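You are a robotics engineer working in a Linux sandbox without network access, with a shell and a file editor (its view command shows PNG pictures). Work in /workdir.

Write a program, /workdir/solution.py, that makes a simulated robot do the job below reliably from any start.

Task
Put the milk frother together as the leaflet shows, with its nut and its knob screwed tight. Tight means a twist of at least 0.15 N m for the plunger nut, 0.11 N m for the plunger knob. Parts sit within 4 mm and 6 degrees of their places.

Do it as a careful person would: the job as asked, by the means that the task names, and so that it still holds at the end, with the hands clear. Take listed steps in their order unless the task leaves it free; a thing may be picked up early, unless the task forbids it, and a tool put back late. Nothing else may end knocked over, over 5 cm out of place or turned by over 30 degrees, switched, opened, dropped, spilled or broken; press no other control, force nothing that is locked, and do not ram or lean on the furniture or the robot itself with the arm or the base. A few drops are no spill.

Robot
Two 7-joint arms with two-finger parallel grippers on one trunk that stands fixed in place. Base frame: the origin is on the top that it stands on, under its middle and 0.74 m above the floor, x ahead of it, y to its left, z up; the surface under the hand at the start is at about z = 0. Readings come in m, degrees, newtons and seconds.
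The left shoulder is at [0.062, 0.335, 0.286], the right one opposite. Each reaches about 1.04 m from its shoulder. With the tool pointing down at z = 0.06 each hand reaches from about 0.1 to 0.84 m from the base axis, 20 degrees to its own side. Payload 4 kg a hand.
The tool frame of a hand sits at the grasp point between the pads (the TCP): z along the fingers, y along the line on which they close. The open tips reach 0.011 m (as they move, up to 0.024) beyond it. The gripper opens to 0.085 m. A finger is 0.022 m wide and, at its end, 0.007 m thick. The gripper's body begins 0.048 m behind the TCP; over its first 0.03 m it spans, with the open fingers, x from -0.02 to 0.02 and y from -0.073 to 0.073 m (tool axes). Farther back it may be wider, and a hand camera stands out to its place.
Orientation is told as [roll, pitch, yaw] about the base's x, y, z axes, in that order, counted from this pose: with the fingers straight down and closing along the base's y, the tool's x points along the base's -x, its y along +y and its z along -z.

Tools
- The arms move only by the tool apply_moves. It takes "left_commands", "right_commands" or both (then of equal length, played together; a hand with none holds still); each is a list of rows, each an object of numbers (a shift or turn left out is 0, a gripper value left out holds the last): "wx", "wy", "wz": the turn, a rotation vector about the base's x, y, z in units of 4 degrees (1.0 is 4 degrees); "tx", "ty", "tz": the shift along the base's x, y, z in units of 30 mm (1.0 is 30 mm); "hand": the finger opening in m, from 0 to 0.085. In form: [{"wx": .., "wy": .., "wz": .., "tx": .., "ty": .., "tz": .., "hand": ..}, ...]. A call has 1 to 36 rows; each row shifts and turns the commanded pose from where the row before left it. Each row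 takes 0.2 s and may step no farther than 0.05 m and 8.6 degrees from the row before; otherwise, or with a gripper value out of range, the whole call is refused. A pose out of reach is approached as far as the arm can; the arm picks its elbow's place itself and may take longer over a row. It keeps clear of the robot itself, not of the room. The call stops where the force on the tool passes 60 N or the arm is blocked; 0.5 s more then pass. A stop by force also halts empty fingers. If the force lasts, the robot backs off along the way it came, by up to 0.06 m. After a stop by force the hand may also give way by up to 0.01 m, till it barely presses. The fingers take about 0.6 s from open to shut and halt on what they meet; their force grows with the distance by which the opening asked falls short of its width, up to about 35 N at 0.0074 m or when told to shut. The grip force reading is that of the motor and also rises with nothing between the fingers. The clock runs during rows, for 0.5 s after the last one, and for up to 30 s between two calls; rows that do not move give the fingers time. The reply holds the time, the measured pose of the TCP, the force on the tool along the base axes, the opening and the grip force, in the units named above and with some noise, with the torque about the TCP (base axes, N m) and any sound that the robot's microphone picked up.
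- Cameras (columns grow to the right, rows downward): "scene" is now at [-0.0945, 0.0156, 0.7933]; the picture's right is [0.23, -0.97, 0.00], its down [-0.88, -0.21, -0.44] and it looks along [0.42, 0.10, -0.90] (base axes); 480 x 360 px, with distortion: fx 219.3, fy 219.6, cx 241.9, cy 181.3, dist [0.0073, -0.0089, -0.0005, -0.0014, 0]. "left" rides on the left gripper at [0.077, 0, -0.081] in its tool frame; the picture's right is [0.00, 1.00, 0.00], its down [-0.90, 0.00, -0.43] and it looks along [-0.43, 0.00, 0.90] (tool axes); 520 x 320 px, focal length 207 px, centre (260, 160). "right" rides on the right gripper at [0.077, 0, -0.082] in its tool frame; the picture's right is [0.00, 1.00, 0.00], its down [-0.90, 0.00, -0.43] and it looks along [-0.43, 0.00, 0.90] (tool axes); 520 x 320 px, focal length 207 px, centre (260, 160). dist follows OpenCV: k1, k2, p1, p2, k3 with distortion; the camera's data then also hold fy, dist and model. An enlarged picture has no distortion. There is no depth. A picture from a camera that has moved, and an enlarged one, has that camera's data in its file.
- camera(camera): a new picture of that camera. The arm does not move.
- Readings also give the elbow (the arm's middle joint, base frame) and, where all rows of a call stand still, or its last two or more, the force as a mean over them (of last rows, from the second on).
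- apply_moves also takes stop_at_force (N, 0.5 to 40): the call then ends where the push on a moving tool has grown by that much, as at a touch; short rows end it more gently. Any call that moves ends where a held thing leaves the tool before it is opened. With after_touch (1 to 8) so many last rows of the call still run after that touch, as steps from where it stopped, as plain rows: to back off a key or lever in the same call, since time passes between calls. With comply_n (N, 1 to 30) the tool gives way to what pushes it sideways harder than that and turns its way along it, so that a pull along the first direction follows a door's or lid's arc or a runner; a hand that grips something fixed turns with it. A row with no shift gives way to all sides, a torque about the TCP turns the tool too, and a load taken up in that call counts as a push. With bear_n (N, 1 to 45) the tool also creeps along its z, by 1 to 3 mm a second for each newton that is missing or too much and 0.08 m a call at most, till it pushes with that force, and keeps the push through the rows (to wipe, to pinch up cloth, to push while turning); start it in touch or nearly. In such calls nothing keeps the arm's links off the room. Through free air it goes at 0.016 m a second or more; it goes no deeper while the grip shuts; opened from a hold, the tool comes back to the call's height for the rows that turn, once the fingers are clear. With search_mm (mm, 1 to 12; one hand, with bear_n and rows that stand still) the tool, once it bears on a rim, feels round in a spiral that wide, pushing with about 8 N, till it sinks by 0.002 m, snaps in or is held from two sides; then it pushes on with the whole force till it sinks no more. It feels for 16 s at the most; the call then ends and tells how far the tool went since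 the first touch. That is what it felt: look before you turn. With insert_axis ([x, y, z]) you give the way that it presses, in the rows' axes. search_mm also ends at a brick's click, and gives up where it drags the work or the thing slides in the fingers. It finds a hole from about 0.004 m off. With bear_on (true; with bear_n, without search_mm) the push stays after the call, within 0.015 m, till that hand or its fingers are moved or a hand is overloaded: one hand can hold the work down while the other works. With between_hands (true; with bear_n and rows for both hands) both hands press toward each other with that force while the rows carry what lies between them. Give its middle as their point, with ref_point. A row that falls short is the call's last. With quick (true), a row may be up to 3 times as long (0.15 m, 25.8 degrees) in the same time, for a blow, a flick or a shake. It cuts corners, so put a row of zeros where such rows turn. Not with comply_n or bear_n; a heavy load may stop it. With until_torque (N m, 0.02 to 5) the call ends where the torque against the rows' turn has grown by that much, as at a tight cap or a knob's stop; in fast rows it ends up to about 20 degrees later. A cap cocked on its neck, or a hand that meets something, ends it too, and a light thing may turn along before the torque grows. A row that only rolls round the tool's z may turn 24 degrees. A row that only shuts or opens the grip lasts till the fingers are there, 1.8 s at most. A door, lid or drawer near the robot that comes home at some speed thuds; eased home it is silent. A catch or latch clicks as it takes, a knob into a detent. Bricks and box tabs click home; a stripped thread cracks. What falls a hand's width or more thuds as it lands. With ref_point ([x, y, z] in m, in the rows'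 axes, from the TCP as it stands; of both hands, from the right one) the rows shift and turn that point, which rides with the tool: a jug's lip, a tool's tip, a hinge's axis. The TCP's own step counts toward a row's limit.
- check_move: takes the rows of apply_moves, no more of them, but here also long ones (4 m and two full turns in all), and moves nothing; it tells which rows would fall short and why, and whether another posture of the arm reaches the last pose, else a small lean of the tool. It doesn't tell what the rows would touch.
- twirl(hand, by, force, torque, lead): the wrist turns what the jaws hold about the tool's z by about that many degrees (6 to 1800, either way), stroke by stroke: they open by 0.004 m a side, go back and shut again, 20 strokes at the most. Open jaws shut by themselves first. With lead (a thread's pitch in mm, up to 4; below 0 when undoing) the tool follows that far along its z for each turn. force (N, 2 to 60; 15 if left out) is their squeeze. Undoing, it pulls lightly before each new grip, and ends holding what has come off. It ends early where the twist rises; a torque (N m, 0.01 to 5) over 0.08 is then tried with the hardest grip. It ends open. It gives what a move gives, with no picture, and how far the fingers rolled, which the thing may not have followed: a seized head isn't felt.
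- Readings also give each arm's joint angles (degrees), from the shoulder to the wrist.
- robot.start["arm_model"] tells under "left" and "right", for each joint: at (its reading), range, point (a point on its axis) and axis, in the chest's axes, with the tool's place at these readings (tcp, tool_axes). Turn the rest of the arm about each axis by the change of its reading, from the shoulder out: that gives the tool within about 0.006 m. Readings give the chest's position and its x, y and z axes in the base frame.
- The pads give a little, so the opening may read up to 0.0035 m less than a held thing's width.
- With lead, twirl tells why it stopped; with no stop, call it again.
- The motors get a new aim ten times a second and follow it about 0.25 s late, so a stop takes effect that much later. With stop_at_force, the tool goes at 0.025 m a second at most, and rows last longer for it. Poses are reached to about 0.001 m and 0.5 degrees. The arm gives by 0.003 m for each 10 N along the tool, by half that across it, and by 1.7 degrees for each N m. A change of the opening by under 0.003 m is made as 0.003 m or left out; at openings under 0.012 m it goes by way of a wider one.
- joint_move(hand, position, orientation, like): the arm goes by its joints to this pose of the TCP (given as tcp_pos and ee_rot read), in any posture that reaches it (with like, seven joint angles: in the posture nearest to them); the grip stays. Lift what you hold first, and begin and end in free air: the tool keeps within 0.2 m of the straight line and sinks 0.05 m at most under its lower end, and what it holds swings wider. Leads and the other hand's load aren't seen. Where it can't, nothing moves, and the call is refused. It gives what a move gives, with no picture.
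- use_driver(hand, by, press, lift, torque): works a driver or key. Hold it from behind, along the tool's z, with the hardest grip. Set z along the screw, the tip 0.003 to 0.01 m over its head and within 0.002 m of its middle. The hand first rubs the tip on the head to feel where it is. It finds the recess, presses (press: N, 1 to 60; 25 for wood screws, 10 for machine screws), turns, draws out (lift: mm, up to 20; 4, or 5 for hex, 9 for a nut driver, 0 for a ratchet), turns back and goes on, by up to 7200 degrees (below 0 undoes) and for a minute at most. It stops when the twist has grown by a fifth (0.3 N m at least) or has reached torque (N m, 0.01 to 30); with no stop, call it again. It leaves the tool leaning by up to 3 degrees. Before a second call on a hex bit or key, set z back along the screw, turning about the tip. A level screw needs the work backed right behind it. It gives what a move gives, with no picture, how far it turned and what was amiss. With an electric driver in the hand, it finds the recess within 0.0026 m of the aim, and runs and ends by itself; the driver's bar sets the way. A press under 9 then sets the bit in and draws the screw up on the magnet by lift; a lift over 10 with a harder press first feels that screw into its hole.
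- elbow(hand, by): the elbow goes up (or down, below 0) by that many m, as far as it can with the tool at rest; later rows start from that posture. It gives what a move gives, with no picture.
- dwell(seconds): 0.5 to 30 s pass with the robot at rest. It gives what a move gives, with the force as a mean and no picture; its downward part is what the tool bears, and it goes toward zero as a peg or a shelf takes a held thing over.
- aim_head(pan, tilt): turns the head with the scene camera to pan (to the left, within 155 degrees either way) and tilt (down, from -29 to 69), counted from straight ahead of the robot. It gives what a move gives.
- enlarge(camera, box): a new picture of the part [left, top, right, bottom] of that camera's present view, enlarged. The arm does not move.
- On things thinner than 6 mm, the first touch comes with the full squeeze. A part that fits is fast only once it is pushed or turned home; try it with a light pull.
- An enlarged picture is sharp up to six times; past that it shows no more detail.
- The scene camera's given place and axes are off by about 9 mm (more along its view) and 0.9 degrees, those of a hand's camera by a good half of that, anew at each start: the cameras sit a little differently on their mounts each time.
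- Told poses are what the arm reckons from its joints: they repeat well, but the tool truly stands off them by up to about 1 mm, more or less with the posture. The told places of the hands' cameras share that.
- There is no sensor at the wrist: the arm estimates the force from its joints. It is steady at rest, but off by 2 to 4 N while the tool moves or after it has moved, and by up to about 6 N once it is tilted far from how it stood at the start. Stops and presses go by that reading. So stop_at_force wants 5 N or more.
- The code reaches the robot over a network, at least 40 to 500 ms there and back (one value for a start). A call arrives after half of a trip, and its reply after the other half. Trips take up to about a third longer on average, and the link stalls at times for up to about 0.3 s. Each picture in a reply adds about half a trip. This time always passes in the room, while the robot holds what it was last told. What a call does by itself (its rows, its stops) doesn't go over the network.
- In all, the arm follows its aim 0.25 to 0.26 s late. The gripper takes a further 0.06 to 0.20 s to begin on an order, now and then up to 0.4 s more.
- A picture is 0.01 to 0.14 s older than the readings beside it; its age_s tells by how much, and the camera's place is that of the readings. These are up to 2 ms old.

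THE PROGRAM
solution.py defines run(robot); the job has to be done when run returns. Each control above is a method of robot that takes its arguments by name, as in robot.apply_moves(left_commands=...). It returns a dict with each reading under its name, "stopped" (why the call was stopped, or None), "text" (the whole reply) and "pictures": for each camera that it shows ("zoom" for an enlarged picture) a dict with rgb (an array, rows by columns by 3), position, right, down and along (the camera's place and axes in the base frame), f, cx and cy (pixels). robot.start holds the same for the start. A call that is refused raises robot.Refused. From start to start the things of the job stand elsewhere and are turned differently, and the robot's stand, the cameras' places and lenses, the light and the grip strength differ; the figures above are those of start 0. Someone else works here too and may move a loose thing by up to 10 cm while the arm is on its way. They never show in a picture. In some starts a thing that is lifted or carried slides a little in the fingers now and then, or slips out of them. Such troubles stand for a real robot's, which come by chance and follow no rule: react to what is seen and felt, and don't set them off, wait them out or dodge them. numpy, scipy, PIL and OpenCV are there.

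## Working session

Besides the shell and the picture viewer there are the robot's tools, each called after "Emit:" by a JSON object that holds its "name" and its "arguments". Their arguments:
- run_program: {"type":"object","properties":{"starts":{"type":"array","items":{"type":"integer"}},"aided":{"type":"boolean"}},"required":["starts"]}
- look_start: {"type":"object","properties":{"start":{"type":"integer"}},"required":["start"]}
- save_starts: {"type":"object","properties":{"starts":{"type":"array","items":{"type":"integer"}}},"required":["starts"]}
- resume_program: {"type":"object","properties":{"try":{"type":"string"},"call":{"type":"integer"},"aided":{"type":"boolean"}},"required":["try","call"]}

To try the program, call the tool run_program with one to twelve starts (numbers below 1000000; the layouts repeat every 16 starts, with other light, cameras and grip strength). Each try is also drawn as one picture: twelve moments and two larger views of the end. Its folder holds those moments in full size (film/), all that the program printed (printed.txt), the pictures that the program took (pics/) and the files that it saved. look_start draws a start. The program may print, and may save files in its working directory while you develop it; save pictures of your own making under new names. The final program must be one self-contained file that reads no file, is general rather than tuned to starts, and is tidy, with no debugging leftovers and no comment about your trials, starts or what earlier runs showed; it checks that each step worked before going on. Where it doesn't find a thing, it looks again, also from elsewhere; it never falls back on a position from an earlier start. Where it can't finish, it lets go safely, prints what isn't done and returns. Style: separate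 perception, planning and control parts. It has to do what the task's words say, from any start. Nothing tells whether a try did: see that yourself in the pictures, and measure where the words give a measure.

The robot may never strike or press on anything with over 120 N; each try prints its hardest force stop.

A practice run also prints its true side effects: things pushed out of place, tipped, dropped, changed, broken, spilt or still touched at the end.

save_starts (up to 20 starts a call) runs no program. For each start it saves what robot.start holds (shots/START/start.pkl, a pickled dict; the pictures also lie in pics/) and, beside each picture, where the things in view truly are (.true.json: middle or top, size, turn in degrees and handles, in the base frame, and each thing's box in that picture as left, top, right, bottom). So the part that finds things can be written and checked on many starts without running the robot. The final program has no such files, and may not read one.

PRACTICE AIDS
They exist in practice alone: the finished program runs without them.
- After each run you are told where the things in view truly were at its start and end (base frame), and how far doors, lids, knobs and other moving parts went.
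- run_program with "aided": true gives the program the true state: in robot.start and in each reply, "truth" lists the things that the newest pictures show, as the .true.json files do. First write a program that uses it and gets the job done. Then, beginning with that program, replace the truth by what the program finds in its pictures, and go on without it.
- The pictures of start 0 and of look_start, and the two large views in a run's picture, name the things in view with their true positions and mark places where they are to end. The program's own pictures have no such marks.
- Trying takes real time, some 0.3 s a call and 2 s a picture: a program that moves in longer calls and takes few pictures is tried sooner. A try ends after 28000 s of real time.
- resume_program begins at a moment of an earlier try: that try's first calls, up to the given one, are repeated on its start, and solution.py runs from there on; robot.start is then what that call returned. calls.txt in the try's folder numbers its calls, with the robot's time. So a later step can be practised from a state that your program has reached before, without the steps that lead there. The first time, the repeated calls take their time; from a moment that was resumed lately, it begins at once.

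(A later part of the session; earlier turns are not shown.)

View /workdir/dev/sheet0.png

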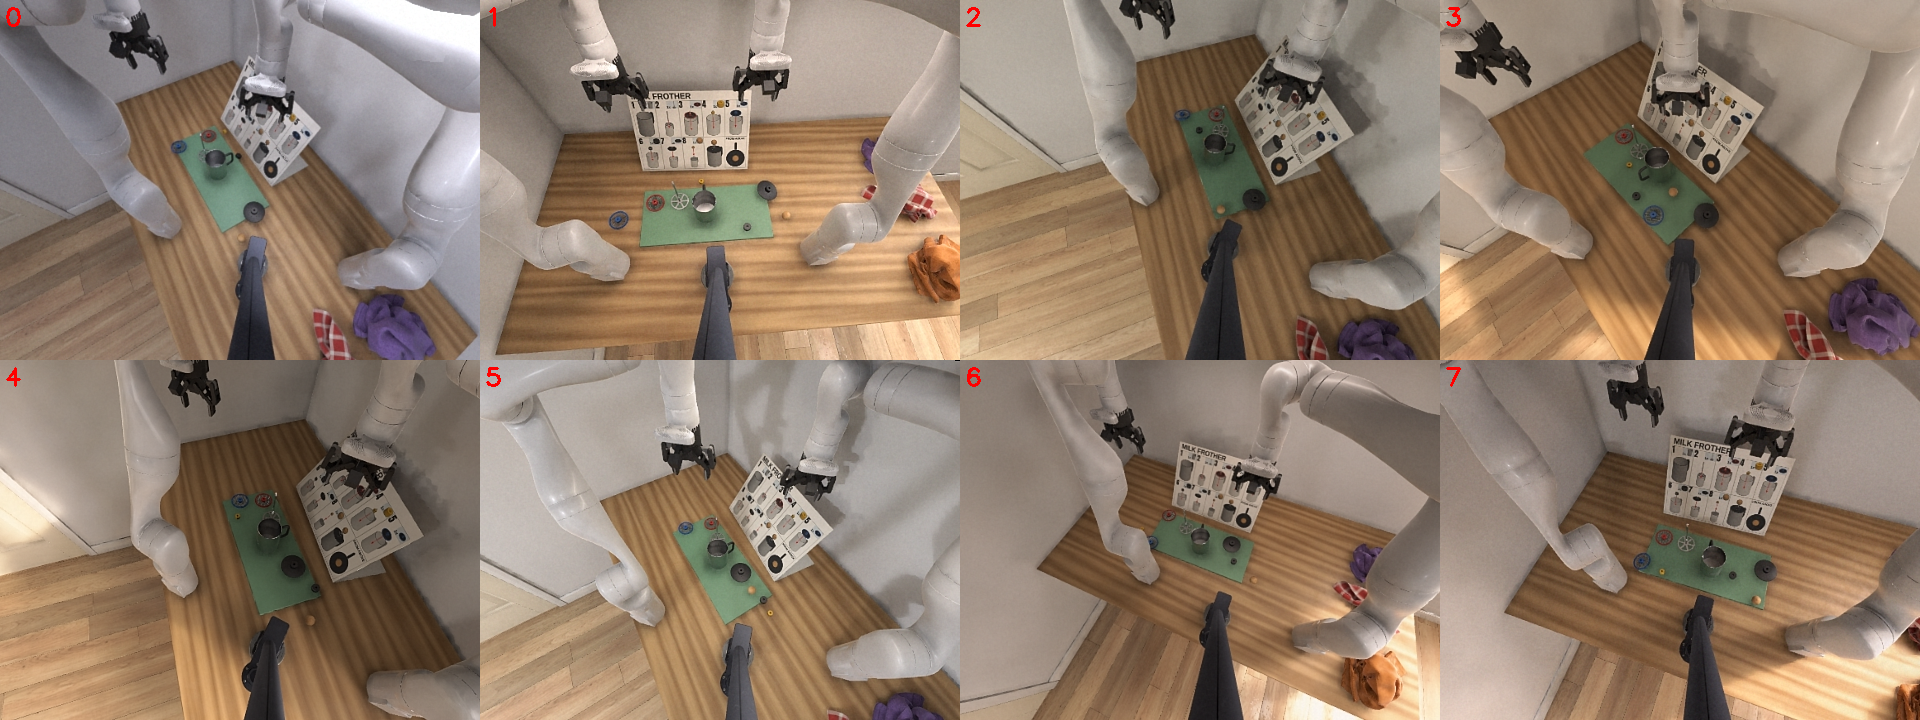

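View /workdir/dev/sheet1.png

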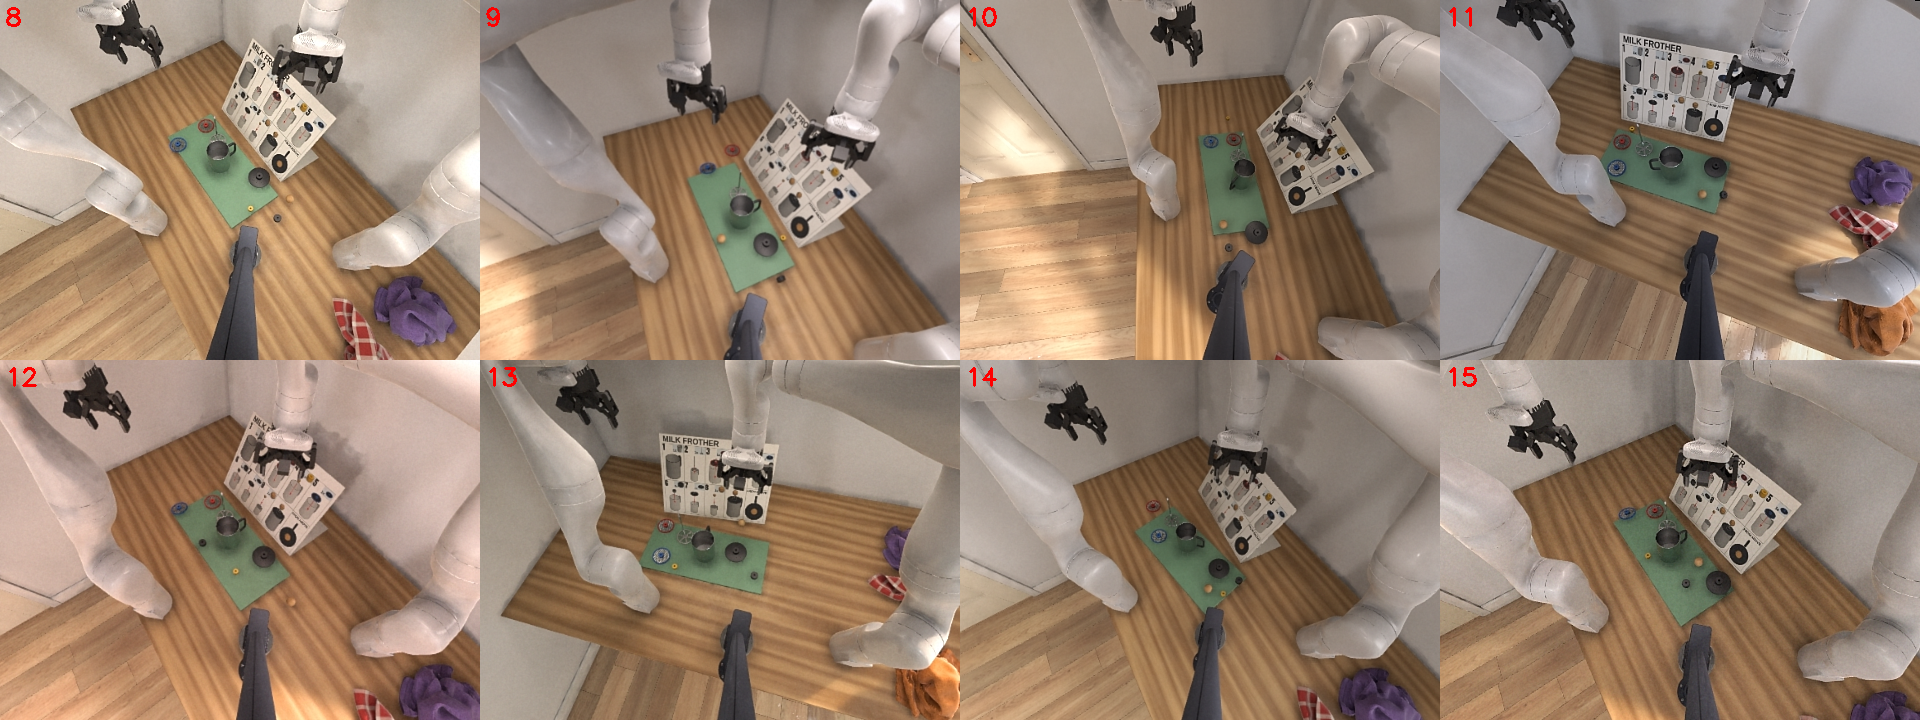

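```bash
cd /workdir; cat > solution.py <<'E'
import numpy as np
def run(robot):
    r=robot.apply_moves(left_commands=[{"ty":1.2}]*5,right_commands=[{"ty":-1.2}]*5)
    print(r['text']); print(list(r['pictures']))
    for box in ([145,85,275,175],[145,88,215,140],[205,88,275,140],[145,128,215,175],[205,128,275,175],[155,178,235,228],[245,175,320,240]):
        r=robot.enlarge(camera='scene',box=box)
        p=r['pictures']['zoom']
        print(r['text'],{k:(v if k!='rgb' else v.shape) for k,v in p.items()})
E
```

```text
(no output)
```

Emit:
{"name": "run_program", "arguments": {"starts": [1]}}

```text
start 1: the program ran to its end; ended at 3 s after 8 calls; force stops 0; side effects: none; picture: runs/003_start1/film.png
truly, at the start (base frame, m): frother jug middle [0.237, 0.028, 0.063], turned -90.0 degrees; plunger middle [0.27, 0.123, 0.085], turned -90.0 degrees; coarse sieve middle [0.27, 0.213, 0.016], turned -90.0 degrees; fine sieve middle [0.216, 0.343, 0.006], turned -129.0 degrees; sieve spacer middle [0.352, 0.042, 0.006], turned 83.0 degrees; frother lid middle [0.289, -0.207, 0.023], turned -51.0 degrees; plunger nut middle [0.153, -0.113, 0.017], turned -35.0 degrees; plunger knob middle [0.186, -0.258, 0.013], turned -11.0 degrees; frother leaflet middle [0.502, 0.059, 0.133], turned -93.0 degrees; green board middle [0.218, 0.028, 0.005], turned -90.0 degrees
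truly, at the end (base frame, m): frother jug middle [0.237, 0.028, 0.063], turned -90.0 degrees; plunger middle [0.27, 0.123, 0.085], turned -90.0 degrees; coarse sieve middle [0.27, 0.213, 0.016], turned -90.0 degrees; fine sieve middle [0.216, 0.343, 0.006], turned -129.0 degrees; sieve spacer middle [0.352, 0.042, 0.006], turned 83.0 degrees; frother lid middle [0.289, -0.207, 0.023], turned -51.0 degrees; plunger nut middle [0.153, -0.113, 0.017], turned -35.0 degrees; plunger knob middle [0.186, -0.258, 0.013], turned -11.0 degrees; frother leaflet middle [0.502, 0.059, 0.133], turned -93.0 degrees

right_joint angles: [-29.5, 12.0, -36.3, 90.8, 7.1, 79.6, 172.4]
right_elbow: [0.1301, -0.377, 0.6981]
left joints allow a turn about the tool's z of: [50.0, -360.0]
right joints allow a turn about the tool's z of: [360.0, 0.0]
chest position: [0.0002, -0.0, 0.2858]
chest axes: [[1.0, 0.0, 0.0], [0.0, 1.0, 0.0], [0.0, 0.0, 1.0]]
head pan, tilt: [-4.6, 61.5]
[]
3.70 times; it has an f, cx and cy of its own {'position': array([-0.0892, -0.0057,  0.7965]), 'right': array([-0.0805, -0.9968,  0.    ]), 'down': array([-0.8757,  0.0707, -0.4777]), 'along': array([ 0.4761, -0.0384, -0.8785]), 'f': 869.1, 'cx': 357.3, 'cy': 368.4, 'age_s': 0.09, 'rgb': (358, 480, 3)}
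6.88 times; it has an f, cx and cy of its own {'position': array([-0.0892, -0.0057,  0.7965]), 'right': array([-0.0805, -0.9968,  0.    ]), 'down': array([-0.8757,  0.0707, -0.4777]), 'along': array([ 0.4761, -0.0384, -0.8785]), 'f': 1615.8, 'cx': 664.5, 'cy': 640.4, 'age_s': 0.074, 'rgb': (358, 480, 3)}
6.86 times; it has an f, cx and cy of its own {'position': array([-0.0892, -0.0057,  0.7965]), 'right': array([-0.0805, -0.9968,  0.    ]), 'down': array([-0.8757,  0.0707, -0.4777]), 'along': array([ 0.4761, -0.0384, -0.8785]), 'f': 1612.0, 'cx': 252.6, 'cy': 639.8, 'age_s': 0.09, 'rgb': (358, 480, 3)}
6.88 times; it has an f, cx and cy of its own {'position': array([-0.0892, -0.0057,  0.7965]), 'right': array([-0.0805, -0.9968,  0.    ]), 'down': array([-0.8757,  0.0707, -0.4777]), 'along': array([ 0.4761, -0.0384, -0.8785]), 'f': 1615.8, 'cx': 664.5, 'cy': 383.6, 'age_s': 0.074, 'rgb': (358, 480, 3)}
6.85 times; it has an f, cx and cy of its own {'position': array([-0.0892, -0.0057,  0.7965]), 'right': array([-0.0805, -0.9968,  0.    ]), 'down': array([-0.8757,  0.0707, -0.4777]), 'along': array([ 0.4761, -0.0384, -0.8785]), 'f': 1610.2, 'cx': 252.9, 'cy': 382.9, 'age_s': 0.081, 'rgb': (358, 480, 3)}
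6.01 times; it has an f, cx and cy of its own {'position': array([-0.0892, -0.0057,  0.7965]), 'right': array([-0.0805, -0.9968,  0.    ]), 'down': array([-0.8757,  0.0707, -0.4777]), 'along': array([ 0.4761, -0.0384, -0.8785]), 'f': 1412.0, 'cx': 521.1, 'cy': 48.8, 'age_s': 0.098, 'rgb': (358, 480, 3)}
5.52 times; it has an f, cx and cy of its own {'position': array([-0.0892, -0.0057,  0.7965]), 'right': array([-0.0805, -0.9968,  0.    ]), 'down': array([-0.8757,  0.0707, -0.4777]), 'along': array([ 0.4761, -0.0384, -0.8785]), 'f': 1297.0, 'cx': 15.3, 'cy': 34.5, 'age_s': 0.081, 'rgb': (358, 480, 3)}
```

```bash
cd /workdir; ls runs/003_start1 runs/003_start1/pics; cat runs/003_start1/calls.txt; head -30 runs/003_start1/printed.txt; cat > dev/mont.py <<'E'
import sys,cv2,numpy as np
out=sys.argv[1]; n=int(sys.argv[2]); fs=sys.argv[3:]
ims=[cv2.imread(f) for f in fs]
h=max(i.shape[0] for i in ims); w=max(i.shape[1] for i in ims)
P=[]
for f,i in zip(fs,ims):
    c=np.zeros((h,w,3),np.uint8); c[:i.shape[0],:i.shape[1]]=i
    cv2.putText(c,f.split('/')[-1][:-4],(3,14),0,0.45,(0,255,255),1); P.append(c)
while len(P)%n: P.append(np.zeros((h,w,3),np.uint8))
cv2.imwrite(out,np.vstack([np.hstack(P[i:i+n]) for i in range(0,len(P),n)]))
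E
python3 dev/mont.py dev/m.png 2 $(ls runs/003_start1/pics/*zoom*.png | tail -6)
```

```text
runs/003_start1:
calls.txt
film
film.png
pics
printed.txt
solution.py

runs/003_start1/pics:
000_left.json
000_left.png
000_right.json
000_right.png
000_scene.json
000_scene.png
002_zoom.json
002_zoom.png
003_zoom.json
003_zoom.png
004_zoom.json
004_zoom.png
005_zoom.json
005_zoom.png
006_zoom.json
006_zoom.png
007_zoom.json
007_zoom.png
008_zoom.json
008_zoom.png
1 2.1 s apply_moves
2 2.2 s enlarge
3 2.3 s enlarge
4 2.5 s enlarge
5 2.6 s enlarge
6 2.8 s enlarge
7 2.9 s enlarge
8 3.0 s enlarge
time: 2.1
left_tcp_pos: [0.4044, 0.3988, 0.3505]
left_ee_rot: [-0.1, 0.0, 0.0]
left_wrist_force: [-1.3, 0.3, 1.4]
left_torque: [-0.23, -0.2, -0.03]
left_opening: 0.0851
left_grip_force: 0.1
left_joint angles: [-66.6, 15.4, -70.2, 91.2, 14.4, 83.6, 175.4]
left_elbow: [0.093, 0.4312, 0.693]
right_tcp_pos: [0.4354, -0.3294, 0.3327]
right_ee_rot: [0.1, 0.0, -0.1]
right_wrist_force: [-1.0, 0.1, 2.0]
right_torque: [-0.04, -0.29, -0.11]
right_opening: 0.0851
right_grip_force: 0.0
right_joint angles: [-29.5, 12.0, -36.3, 90.8, 7.1, 79.6, 172.4]
right_elbow: [0.1301, -0.377, 0.6981]
left joints allow a turn about the tool's z of: [50.0, -360.0]
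right joints allow a turn about the tool's z of: [360.0, 0.0]
chest position: [0.0002, -0.0, 0.2858]
chest axes: [[1.0, 0.0, 0.0], [0.0, 1.0, 0.0], [0.0, 0.0, 1.0]]
head pan, tilt: [-4.6, 61.5]
[]
3.70 times; it has an f, cx and cy of its own {'position': array([-0.0892, -0.0057,  0.7965]), 'right': array([-0.0805, -0.9968,  0.    ]), 'down': array([-0.8757,  0.0707, -0.4777]), 'along': array([ 0.4761, -0.0384, -0.8785]), 'f': 869.1, 'cx': 357.3, 'cy': 368.4, 'age_s': 0.09, 'rgb': (358, 480, 3)}
6.88 times; it has an f, cx and cy of its own {'position': array([-0.0892, -0.0057,  0.7965]), 'right': array([-0.0805, -0.9968,  0.    ]), 'down': array([-0.8757,  0.0707, -0.4777]), 'along': array([ 0.4761, -0.0384, -0.8785]), 'f': 1615.8, 'cx': 664.5, 'cy': 640.4, 'age_s': 0.074, 'rgb': (358, 480, 3)}
6.86 times; it has an f, cx and cy of its own {'position': array([-0.0892, -0.0057,  0.7965]), 'right': array([-0.0805, -0.9968,  0.    ]), 'down': array([-0.8757,  0.0707, -0.4777]), 'along': array([ 0.4761, -0.0384, -0.8785]), 'f': 1612.0, 'cx': 252.6, 'cy': 639.8, 'age_s': 0.09, 'rgb': (358, 480, 3)}
6.88 times; it has an f, cx and cy of its own {'position': array([-0.0892, -0.0057,  0.7965]), 'right': array([-0.0805, -0.9968,  0.    ]), 'down': array([-0.8757,  0.0707, -0.4777]), 'along': array([ 0.4761, -0.0384, -0.8785]), 'f': 1615.8, 'cx': 664.5, 'cy': 383.6, 'age_s': 0.074, 'rgb': (358, 480, 3)}
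6.85 times; it has an f, cx and cy of its own {'position': array([-0.0892, -0.0057,  0.7965]), 'right': array([-0.0805, -0.9968,  0.    ]), 'down': array([-0.8757,  0.0707, -0.4777]), 'along': array([ 0.4761, -0.0384, -0.8785]), 'f': 1610.2, 'cx': 252.9, 'cy': 382.9, 'age_s': 0.081, 'rgb': (358, 480, 3)}
6.01 times; it has an f, cx and cy of its own {'position': array([-0.0892, -0.0057,  0.7965]), 'right': array([-0.0805, -0.9968,  0.    ]), 'down': array([-0.8757,  0.0707, -0.4777]), 'along': array([ 0.4761, -0.0384, -0.8785]), 'f': 1412.0, 'cx': 521.1, 'cy': 48.8, 'age_s': 0.098, 'rgb': (358, 480, 3)}
5.52 times; it has an f, cx and cy of its own {'position': array([-0.0892, -0.0057,  0.7965]), 'right': array([-0.0805, -0.9968,  0.    ]), 'down': array([-0.8757,  0.0707, -0.4777]), 'along': array([ 0.4761, -0.0384, -0.8785]), 'f': 1297.0, 'cx': 15.3, 'cy': 34.5, 'age_s': 0.081, 'rgb': (358, 480, 3)}
```

View /workdir/dev/m.png

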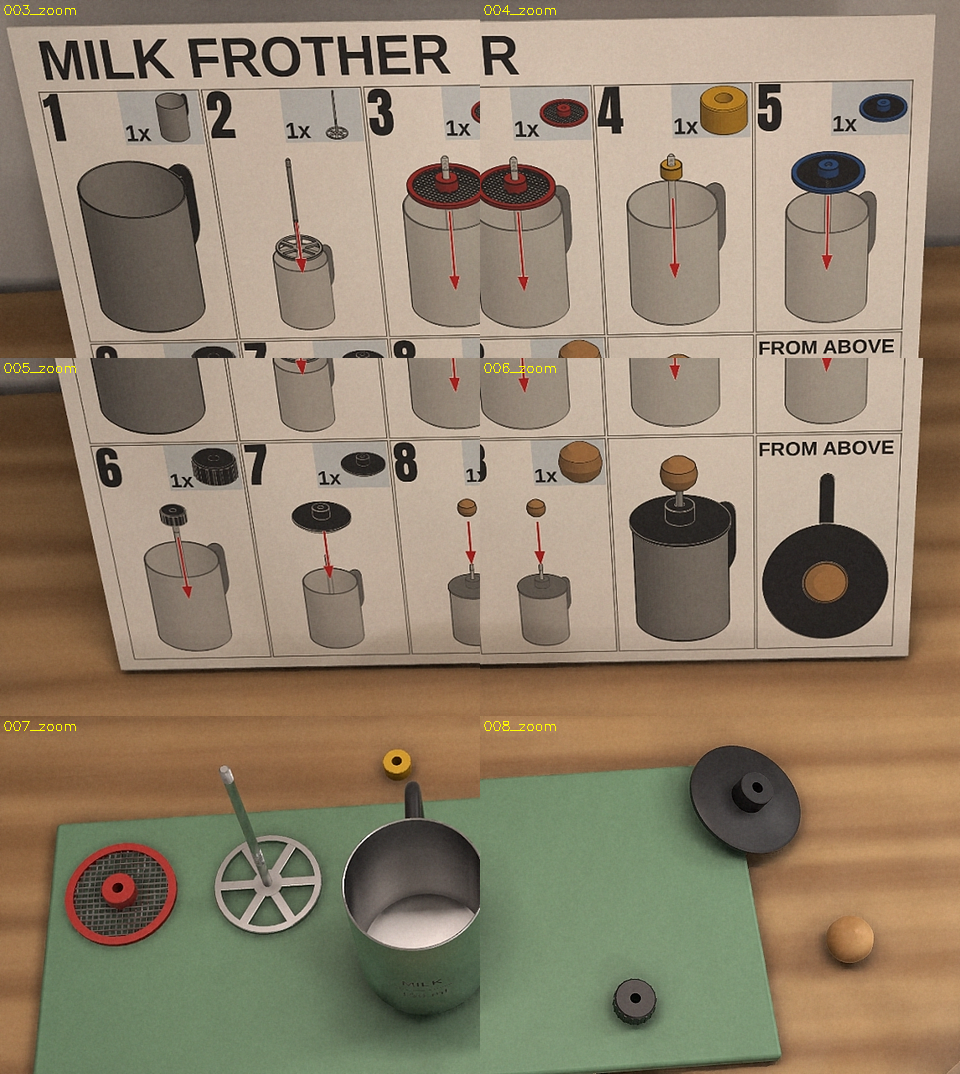

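```bash
cd /workdir; cat > dev/lib0.py <<'E'
import numpy as np, cv2, pickle, math
from scipy.spatial.transform import Rotation as Rot
R0=np.diag([-1.,1,-1])
np.set_printoptions(precision=4,suppress=True,linewidth=160)
def unit(v): v=np.asarray(v,float); return v/np.linalg.norm(v)
def rv(axis,deg): return Rot.from_rotvec(unit(axis)*np.radians(deg)).as_matrix()
def down(yaw): return rv([0,0,1],yaw)@R0
def frame(z,xhint):
    z=unit(z); x=unit(np.asarray(xhint,float)-z*np.dot(z,xhint)); return np.c_[x,np.cross(z,x),z]
def rpy(R): return Rot.from_matrix(R@R0).as_euler('xyz',degrees=True)
class Bot:
    def __init__(s,robot):
        s.r=robot; s.last=dict(robot.start); s.truth={}; s.note(robot.start); s.n=0
    def note(s,r):
        s.last.update(r)
        t=r.get('truth')
        if t:
            for x in (t['things'] if isinstance(t,dict) and 'things' in t else t): s.truth[x['name']]=x
        return r
    def pose(s,h):
        return np.array(s.last[h+'_tcp_pos']),Rot.from_euler('xyz',s.last[h+'_ee_rot'],degrees=True).as_matrix()@R0
    def rows(s,h,p=None,R=None,step=0.04,turn=8,grip=None,n=None):
        p0,Ra=s.pose(h)
        d=np.zeros(3) if p is None else np.asarray(p,float)-p0
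        w=np.zeros(3) if R is None else np.degrees(Rot.from_matrix(R@Ra.T).as_rotvec())
        n=n or max(1,int(np.ceil(max(np.linalg.norm(d)/step,np.linalg.norm(w)/turn))))
        row=dict(zip(('tx','ty','tz','wx','wy','wz'),map(float,np.r_[d/n/.03,w/n/4])))
        if grip is not None: row['hand']=grip
        return [dict(row) for _ in range(n)]
    def play(s,h,rows,**k):
        for i in range(0,len(rows),36):
            r=s.note(s.r.apply_moves(**{h+'_commands':rows[i:i+36]},**k))
            if r['stopped']: print('STOPPED',r['stopped']); break
        return r
    def move(s,h,p=None,R=None,step=0.04,turn=8,grip=None,n=None,**k):
        return s.play(h,s.rows(h,p,R,step,turn,grip,n),**k)
    def by(s,h,d,**k): return s.move(h,s.pose(h)[0]+np.asarray(d,float),**k)
    def grip(s,h,w): return s.play(h,[{'hand':w}])
    def jm(s,h,p,R,like=None):
        k={} if like is None else {'like':[float(a) for a in like]}
        return s.note(s.r.joint_move(hand=h,position=[float(a) for a in p],orientation=[float(a) for a in rpy(R)],**k))
    def show(s,h,tag=''):
        L=s.last; print(tag,'t',L['time'],h,L[h+'_tcp_pos'],L[h+'_ee_rot'],'F',L[h+'_wrist_force'],'T',L[h+'_torque'],'o',L[h+'_opening'],'g',L[h+'_grip_force'],'q',L[h+'_joint angles'])
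    def pic(s,c): return s.note(s.r.camera(camera=c))['pictures'][c]
    def cam(s,c):
        if c=='scene':
            p=s.r.start['pictures']['scene']; return p['position'],np.c_[p['right'],p['down'],p['along']],p['f'],p['cx'],p['cy'],480,360
        p,R=s.pose(c)
        return p+R@np.array([.077,0,-.0815]),R@np.array([[0,1,0],[-.9013,0,-.4332],[-.4332,0,.9013]]).T,206.8,260,160,520,320
    def zoom(s,c,P,k=6):
        o,R,f,cx,cy,W,H=s.cam(c); q=R.T@(np.asarray(P)-o); u=cx+f*q[0]/q[2]; v=cy+f*q[1]/q[2]
        w,h=W/k/2,H/k/2; u=np.clip(u,w,W-w); v=np.clip(v,h,H-h)
        return s.note(s.r.enlarge(camera=c,box=[float(u-w),float(v-h),float(u+w),float(v+h)]))['pictures']['zoom']
E
cat > dev/x.sh <<'E'
#!/bin/bash
# build solution.py from lib0 + experiment on stdin
cd /workdir; cat dev/lib0.py - > solution.py
E
chmod +x dev/x.sh; dev/x.sh <<'E'
def run(robot):
    b=Bot(robot); print(type(robot.start.get('truth')), str(robot.start.get('truth'))[:600])
    b.move('right',[.35,-.3,.33])
    b.move('left',[.27,.3,.3])
    b.jm('left',[.27,.28,.25],down(90)); b.show('left')
    R=frame([0,-1,-.5],[0,0,1])
    b.move('left',[.27,.17,.17],R); b.show('left')
    b.pic('left')
    b.move('left',[.27,.16,.19],frame([0,-1,-.0],[0,0,1])); b.show('left')
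    b.pic('left'); b.pic('scene')
    b.move('left',[.27,.16,.11],frame([0,-1,-.0],[0,0,1])); b.show('left')
    b.pic('left')
    b.zoom('left',[.27,.123,.15]); b.zoom('left',[.27,.123,.12],3)
    b.move('left',[.27,.22,.09],frame([0,-1,-.0],[0,0,1])); b.show('left')
    b.pic('left')
    b.zoom('left',[.27,.123,.05],4); b.zoom('left',[.27,.123,.02],4); b.zoom('left',[.27,.213,.02],3)
    for i in range(4):
        b.play('left',[{}]); b.show('left')
    b.move('left',[.27,.22,.25])
    print(b.last['text'])
E
```

```text
(no output)
```

Emit:
{"name": "run_program", "arguments": {"starts": [1], "aided": true}}

```text
start 1: the program ran to its end; ended at 21 s after 22 calls; force stops 0; side effects: pressed on wally- with the arm or base; picture: runs/004_start1/film.png
truly, at the start (base frame, m): frother jug middle [0.237, 0.028, 0.063], turned -90.0 degrees; plunger middle [0.27, 0.123, 0.085], turned -90.0 degrees; coarse sieve middle [0.27, 0.213, 0.016], turned -90.0 degrees; fine sieve middle [0.216, 0.343, 0.006], turned -129.0 degrees; sieve spacer middle [0.352, 0.042, 0.006], turned 83.0 degrees; frother lid middle [0.289, -0.207, 0.023], turned -51.0 degrees; plunger nut middle [0.153, -0.113, 0.017], turned -35.0 degrees; plunger knob middle [0.186, -0.258, 0.013], turned -11.0 degrees; frother leaflet middle [0.502, 0.059, 0.133], turned -93.0 degrees; green board middle [0.218, 0.028, 0.005], turned -90.0 degrees
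truly, at the end (base frame, m): frother jug middle [0.237, 0.028, 0.063], turned -90.0 degrees; plunger middle [0.27, 0.123, 0.085], turned -90.0 degrees; coarse sieve middle [0.27, 0.213, 0.016], turned -90.0 degrees; fine sieve middle [0.216, 0.343, 0.006], turned -129.0 degrees; sieve spacer middle [0.352, 0.042, 0.006], turned 83.0 degrees; frother lid middle [0.289, -0.207, 0.023], turned -51.0 degrees; plunger nut middle [0.153, -0.113, 0.017], turned -35.0 degrees; plunger knob middle [0.186, -0.258, 0.013], turned -11.0 degrees; green board middle [0.218, 0.028, 0.005], turned -90.0 degrees; frother leaflet middle [0.502, 0.059, 0.133], turned -93.0 degrees
o 0.0851 g 0.0 q [-54.1, 43.2, -34.1, 144.5, -55.4, 43.0, 167.9]
STOPPED stopped in row 2 (left hand): the arm was blocked (upper arm on something outside); the commanded pose is now the measured one
 t 12.6 left [0.269, 0.1682, 0.172] [-2.7, 65.9, 86.3] F [-1.7, 0.0, 0.9] T [0.25, -0.07, -0.04] o 0.0851 g 0.1 q [-53.8, 45.2, -33.1, 143.9, -54.8, 44.5, 170.5]
STOPPED stopped in row 2 (left hand): the arm was blocked (upper arm on something outside); the commanded pose is now the measured one
 t 14.7 left [0.2687, 0.1684, 0.166] [-4.3, 66.4, 84.5] F [-1.9, 1.1, -0.8] T [0.11, -0.02, 0.26] o 0.0851 g 0.0 q [-51.6, 46.1, -29.4, 143.9, -56.0, 45.8, 174.7]
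STOPPED stopped in row 2 (left hand): the arm was blocked (upper arm on something outside); the commanded pose is now the measured one
 t 16.2 left [0.269, 0.1738, 0.1581] [-6.5, 66.5, 81.7] F [-1.0, 0.6, 0.0] T [0.24, -0.01, -0.04] o 0.0851 g 0.1 q [-52.8, 48.4, -29.9, 143.0, -53.8, 44.6, 175.0]
 t 17.6 left [0.269, 0.1736, 0.1581] [-6.6, 66.5, 81.6] F [-1.6, 0.3, 0.6] T [0.3, -0.06, 0.02] o 0.0851 g 0.0 q [-52.8, 48.4, -30.0, 143.0, -53.8, 44.5, 174.9]
 t 18.4 left [0.269, 0.1736, 0.1581] [-6.6, 66.5, 81.6] F [-1.5, 0.2, 0.5] T [0.3, -0.05, 0.0] o 0.0851 g 0.0 q [-52.8, 48.4, -30.0, 143.0, -53.8, 44.5, 174.9]
 t 19.2 left [0.269, 0.1736, 0.1581] [-6.6, 66.5, 81.6] F [-1.6, 0.2, 0.5] T [0.29, -0.06, 0.01] o 0.0851 g 0.0 q [-52.8, 48.4, -30.0, 143.0, -53.8, 44.5, 174.9]
 t 20.0 left [0.269, 0.1736, 0.1581] [-6.6, 66.5, 81.6] F [-1.5, 0.3, 0.6] T [0.31, -0.05, -0.01] o 0.0851 g 0.0 q [-52.8, 48.4, -30.0, 143.0, -53.8, 44.5, 174.9]
time: 21.2
left_tcp_pos: [0.2696, 0.2206, 0.2498]
left_ee_rot: [-6.4, 66.2, 81.9]
left_wrist_force: [-2.3, 1.0, -2.8]
left_torque: [-0.23, -0.07, 0.18]
left_opening: 0.0851
left_grip_force: 0.1
left_joint angles: [-67.5, 29.7, -37.2, 135.5, -40.2, 67.1, 154.1]
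left_elbow: [0.1321, 0.522, 0.6529]
right_tcp_pos: [0.3506, -0.2987, 0.3299]
right_ee_rot: [0.0, 0.1, 0.0]
right_wrist_force: [0.5, -2.2, 1.9]
right_torque: [0.4, 0.03, -0.11]
right_opening: 0.0851
right_grip_force: 0.1
right_joint angles: [-28.7, -1.4, -33.3, 103.4, -0.8, 77.8, 175.6]
right_elbow: [0.045, -0.329, 0.7059]
left joints allow a turn about the tool's z of: [180.0, -360.0]
the left upper arm leant on something, up to 8 N
chest position: [0.0002, -0.0, 0.2858]
chest axes: [[1.0, 0.0, 0.0], [0.0, 1.0, 0.0], [0.0, 0.0, 1.0]]
head pan, tilt: [-4.6, 61.5]
hardest press of base, trunk or arm so far: 209 N
stops so far: 3
```

View /workdir/runs/004_start1/film.png

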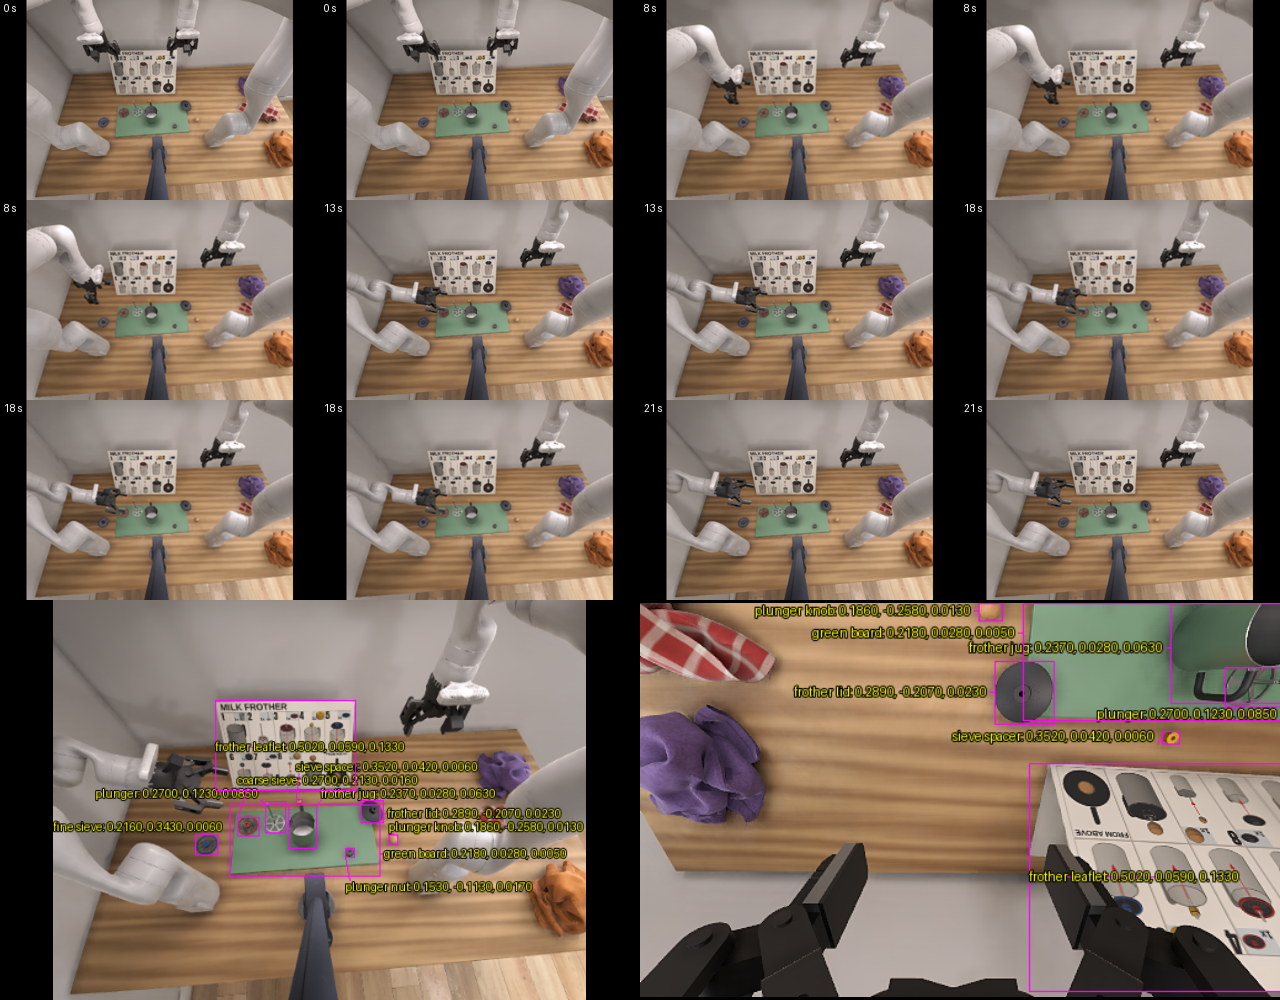

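```bash
cd /workdir; head -12 runs/004_start1/printed.txt | cut -c1-400; ls runs/004_start1/pics | grep png | tr '\n' ' '; cat > dev/ortho.py <<'E'
import pickle,json,numpy as np,cv2
def ortho(p,org,U,V,ur,vr,res=0.004,z=0):
    u=np.arange(*ur,res); v=np.arange(*vr,res)
    uu,vv=np.meshgrid(u[::-1],v[::-1])
    P=org+uu[...,None]*U+vv[...,None]*V; P[...,2]=z
    q=(P-p['position'])@np.c_[p['right'],p['down'],p['along']]
    x=q[...,0]/q[...,2]; y=q[...,1]/q[...,2]; r2=x*x+y*y
    k1,k2,p1,p2,k3=p['dist']; s=1+k1*r2+k2*r2*r2
    xd=x*s+2*p1*x*y+p2*(r2+2*x*x); yd=y*s+p1*(r2+2*y*y)+2*p2*x*y
    return cv2.remap(p['rgb'][:,:,::-1],(p['f']*xd+p['cx']).astype('f4'),(p['fy']*yd+p['cy']).astype('f4'),1)
ims=[]
for s in [1,7,6,11,0,10,4,14]:
    d=pickle.load(open(f'shots/{s}/start.pkl','rb'))
    T={t['name']:t for t in json.load(open(f'shots/{s}/pics/000_scene.true.json'))['things']}
    B=T['green board']; a=np.radians(B['yaw'])
    U=-np.array([np.cos(a),np.sin(a),0]); V=np.array([U[1],-U[0],0])
    im=ortho(d['pictures']['scene'],np.array(B['centre']),U,V,(-1.0,0.8),(-0.6,0.6))
    for u in np.arange(-1,.8,.1): cv2.line(im,(int((0.8-u)/.004),0),(int((0.8-u)/.004),300 if abs(u)<1e-6 else 8),(0,0,255))
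    for v in np.arange(-.6,.6,.1): cv2.line(im,(0,int((0.6-v)/.004)),(450 if abs(v)<1e-6 else 8,int((0.6-v)/.004)),(0,0,255))
    cv2.putText(im,str(s),(15,35),0,0.8,(0,0,255),2); ims.append(im[:300,:450])
cv2.imwrite('dev/m.png',np.vstack([np.hstack(ims[:4]),np.hstack(ims[4:])]))
E
python3 dev/ortho.py
```

```text
<class 'list'> [{'name': 'frother jug', 'centre': [0.237, 0.028, 0.063], 'size': [0.078, 0.116, 0.105], 'yaw': -90.0, 'tilt': 0, 'foot_top_z': [0.01, 0.115]}, {'name': 'plunger', 'centre': [0.27, 0.123, 0.085], 'size': [0.066, 0.066, 0.15], 'yaw': -90.0, 'tilt': 0, 'foot_top_z': [0.01, 0.16]}, {'name': 'coarse sieve', 'centre': [0.27, 0.213, 0.016], 'size': [0.068, 0.068, 0.011], 'yaw': -90.0, 'ti
 t 8.5 left [0.2701, 0.2801, 0.2499] [0.0, -0.1, 90.1] F [-1.1, 3.0, 1.9] T [-0.34, 0.06, -0.06] o 0.0851 g 0.0 q [-49.3, -13.5, -49.0, 124.5, -11.2, 64.9, 95.9]
 t 10.7 left [0.2699, 0.1695, 0.1701] [0.1, 63.7, 90.1] F [-0.8, 1.5, -0.3] T [0.12, 0.02, -0.05] o 0.0851 g 0.0 q [-54.1, 43.2, -34.1, 144.5, -55.4, 43.0, 167.9]
STOPPED stopped in row 2 (left hand): the arm was blocked (upper arm on something outside); the commanded pose is now the measured one
 t 12.6 left [0.269, 0.1682, 0.172] [-2.7, 65.9, 86.3] F [-1.7, 0.0, 0.9] T [0.25, -0.07, -0.04] o 0.0851 g 0.1 q [-53.8, 45.2, -33.1, 143.9, -54.8, 44.5, 170.5]
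STOPPED stopped in row 2 (left hand): the arm was blocked (upper arm on something outside); the commanded pose is now the measured one
 t 14.7 left [0.2687, 0.1684, 0.166] [-4.3, 66.4, 84.5] F [-1.9, 1.1, -0.8] T [0.11, -0.02, 0.26] o 0.0851 g 0.0 q [-51.6, 46.1, -29.4, 143.9, -56.0, 45.8, 174.7]
STOPPED stopped in row 2 (left hand): the arm was blocked (upper arm on something outside); the commanded pose is now the measured one
 t 16.2 left [0.269, 0.1738, 0.1581] [-6.5, 66.5, 81.7] F [-1.0, 0.6, 0.0] T [0.24, -0.01, -0.04] o 0.0851 g 0.1 q [-52.8, 48.4, -29.9, 143.0, -53.8, 44.6, 175.0]
 t 17.6 left [0.269, 0.1736, 0.1581] [-6.6, 66.5, 81.6] F [-1.6, 0.3, 0.6] T [0.3, -0.06, 0.02] o 0.0851 g 0.0 q [-52.8, 48.4, -30.0, 143.0, -53.8, 44.5, 174.9]
 t 18.4 left [0.269, 0.1736, 0.1581] [-6.6, 66.5, 81.6] F [-1.5, 0.2, 0.5] T [0.3, -0.05, 0.0] o 0.0851 g 0.0 q [-52.8, 48.4, -30.0, 143.0, -53.8, 44.5, 174.9]
 t 19.2 left [0.269, 0.1736, 0.1581] [-6.6, 66.5, 81.6] F [-1.6, 0.2, 0.5] T [0.29, -0.06, 0.01] o 0.0851 g 0.0 q [-52.8, 48.4, -30.0, 143.0, -53.8, 44.5, 174.9]
000_left.png 000_right.png 000_scene.png 006_left.png 008_left.png 009_scene.png 011_left.png 012_zoom.png 013_zoom.png 015_left.png 016_zoom.png 017_zoom.png 018_zoom.png 
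```

View /workdir/dev/m.png

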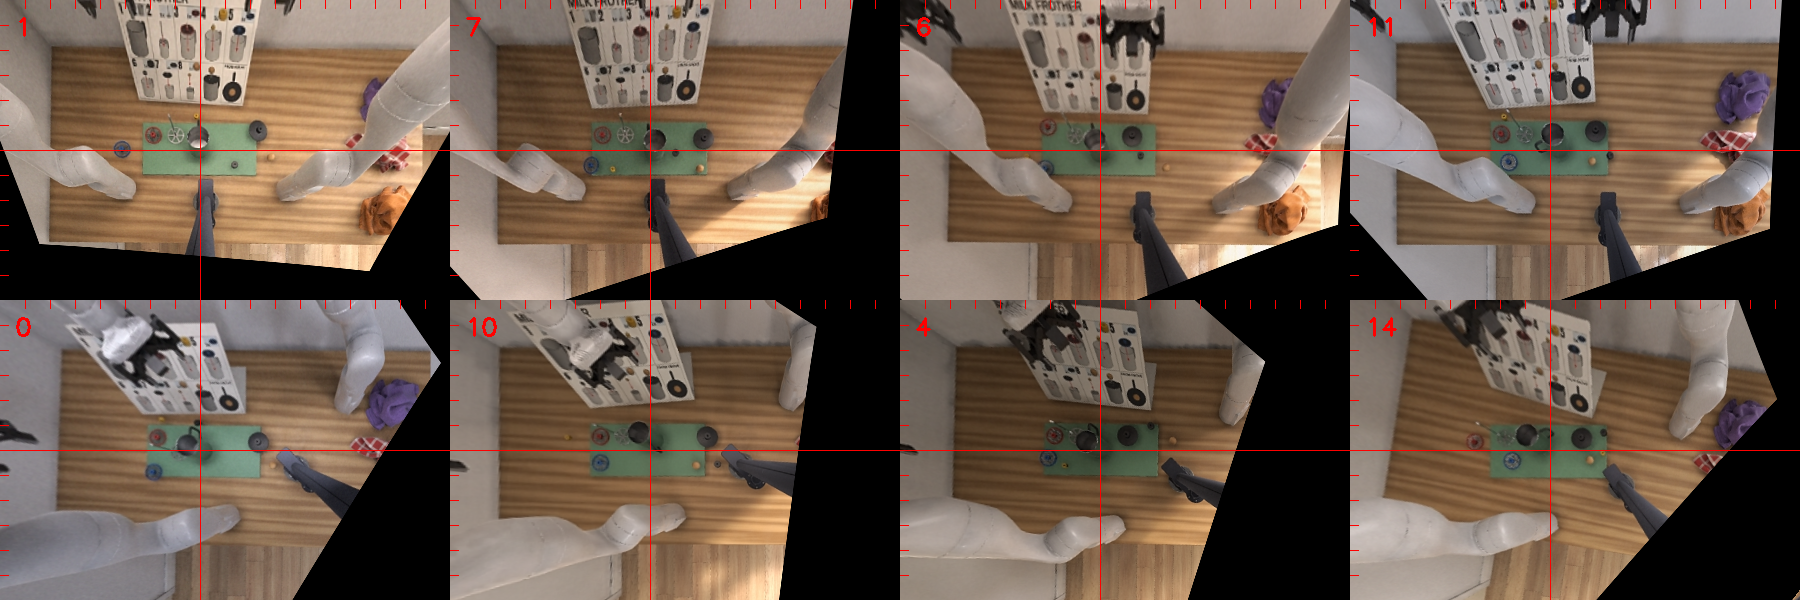

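```bash
cd /workdir; P=runs/004_start1/pics; python3 dev/mont.py dev/m.png 3 $P/006_left.png $P/012_zoom.png $P/013_zoom.png $P/016_zoom.png $P/017_zoom.png $P/018_zoom.png; cat $P/012_zoom.json $P/016_zoom.json
```

```text
{"position": [0.2672, 0.2129, 0.2687], "right": [-0.9992, 0.0276, -0.0296], "down": [0.0402, 0.7549, -0.6546], "along": [0.0043, -0.6553, -0.7554], "f": 1240.4, "cx": 277.1, "cy": 74.5, "age_s": 0.099}{"position": [0.267, 0.2184, 0.2606], "right": [-0.9981, 0.043, -0.0455], "down": [0.0624, 0.7526, -0.6555], "along": [0.006, -0.6571, -0.7538], "f": 827.3, "cx": 253.2, "cy": -88.8, "age_s": 0.07}
```

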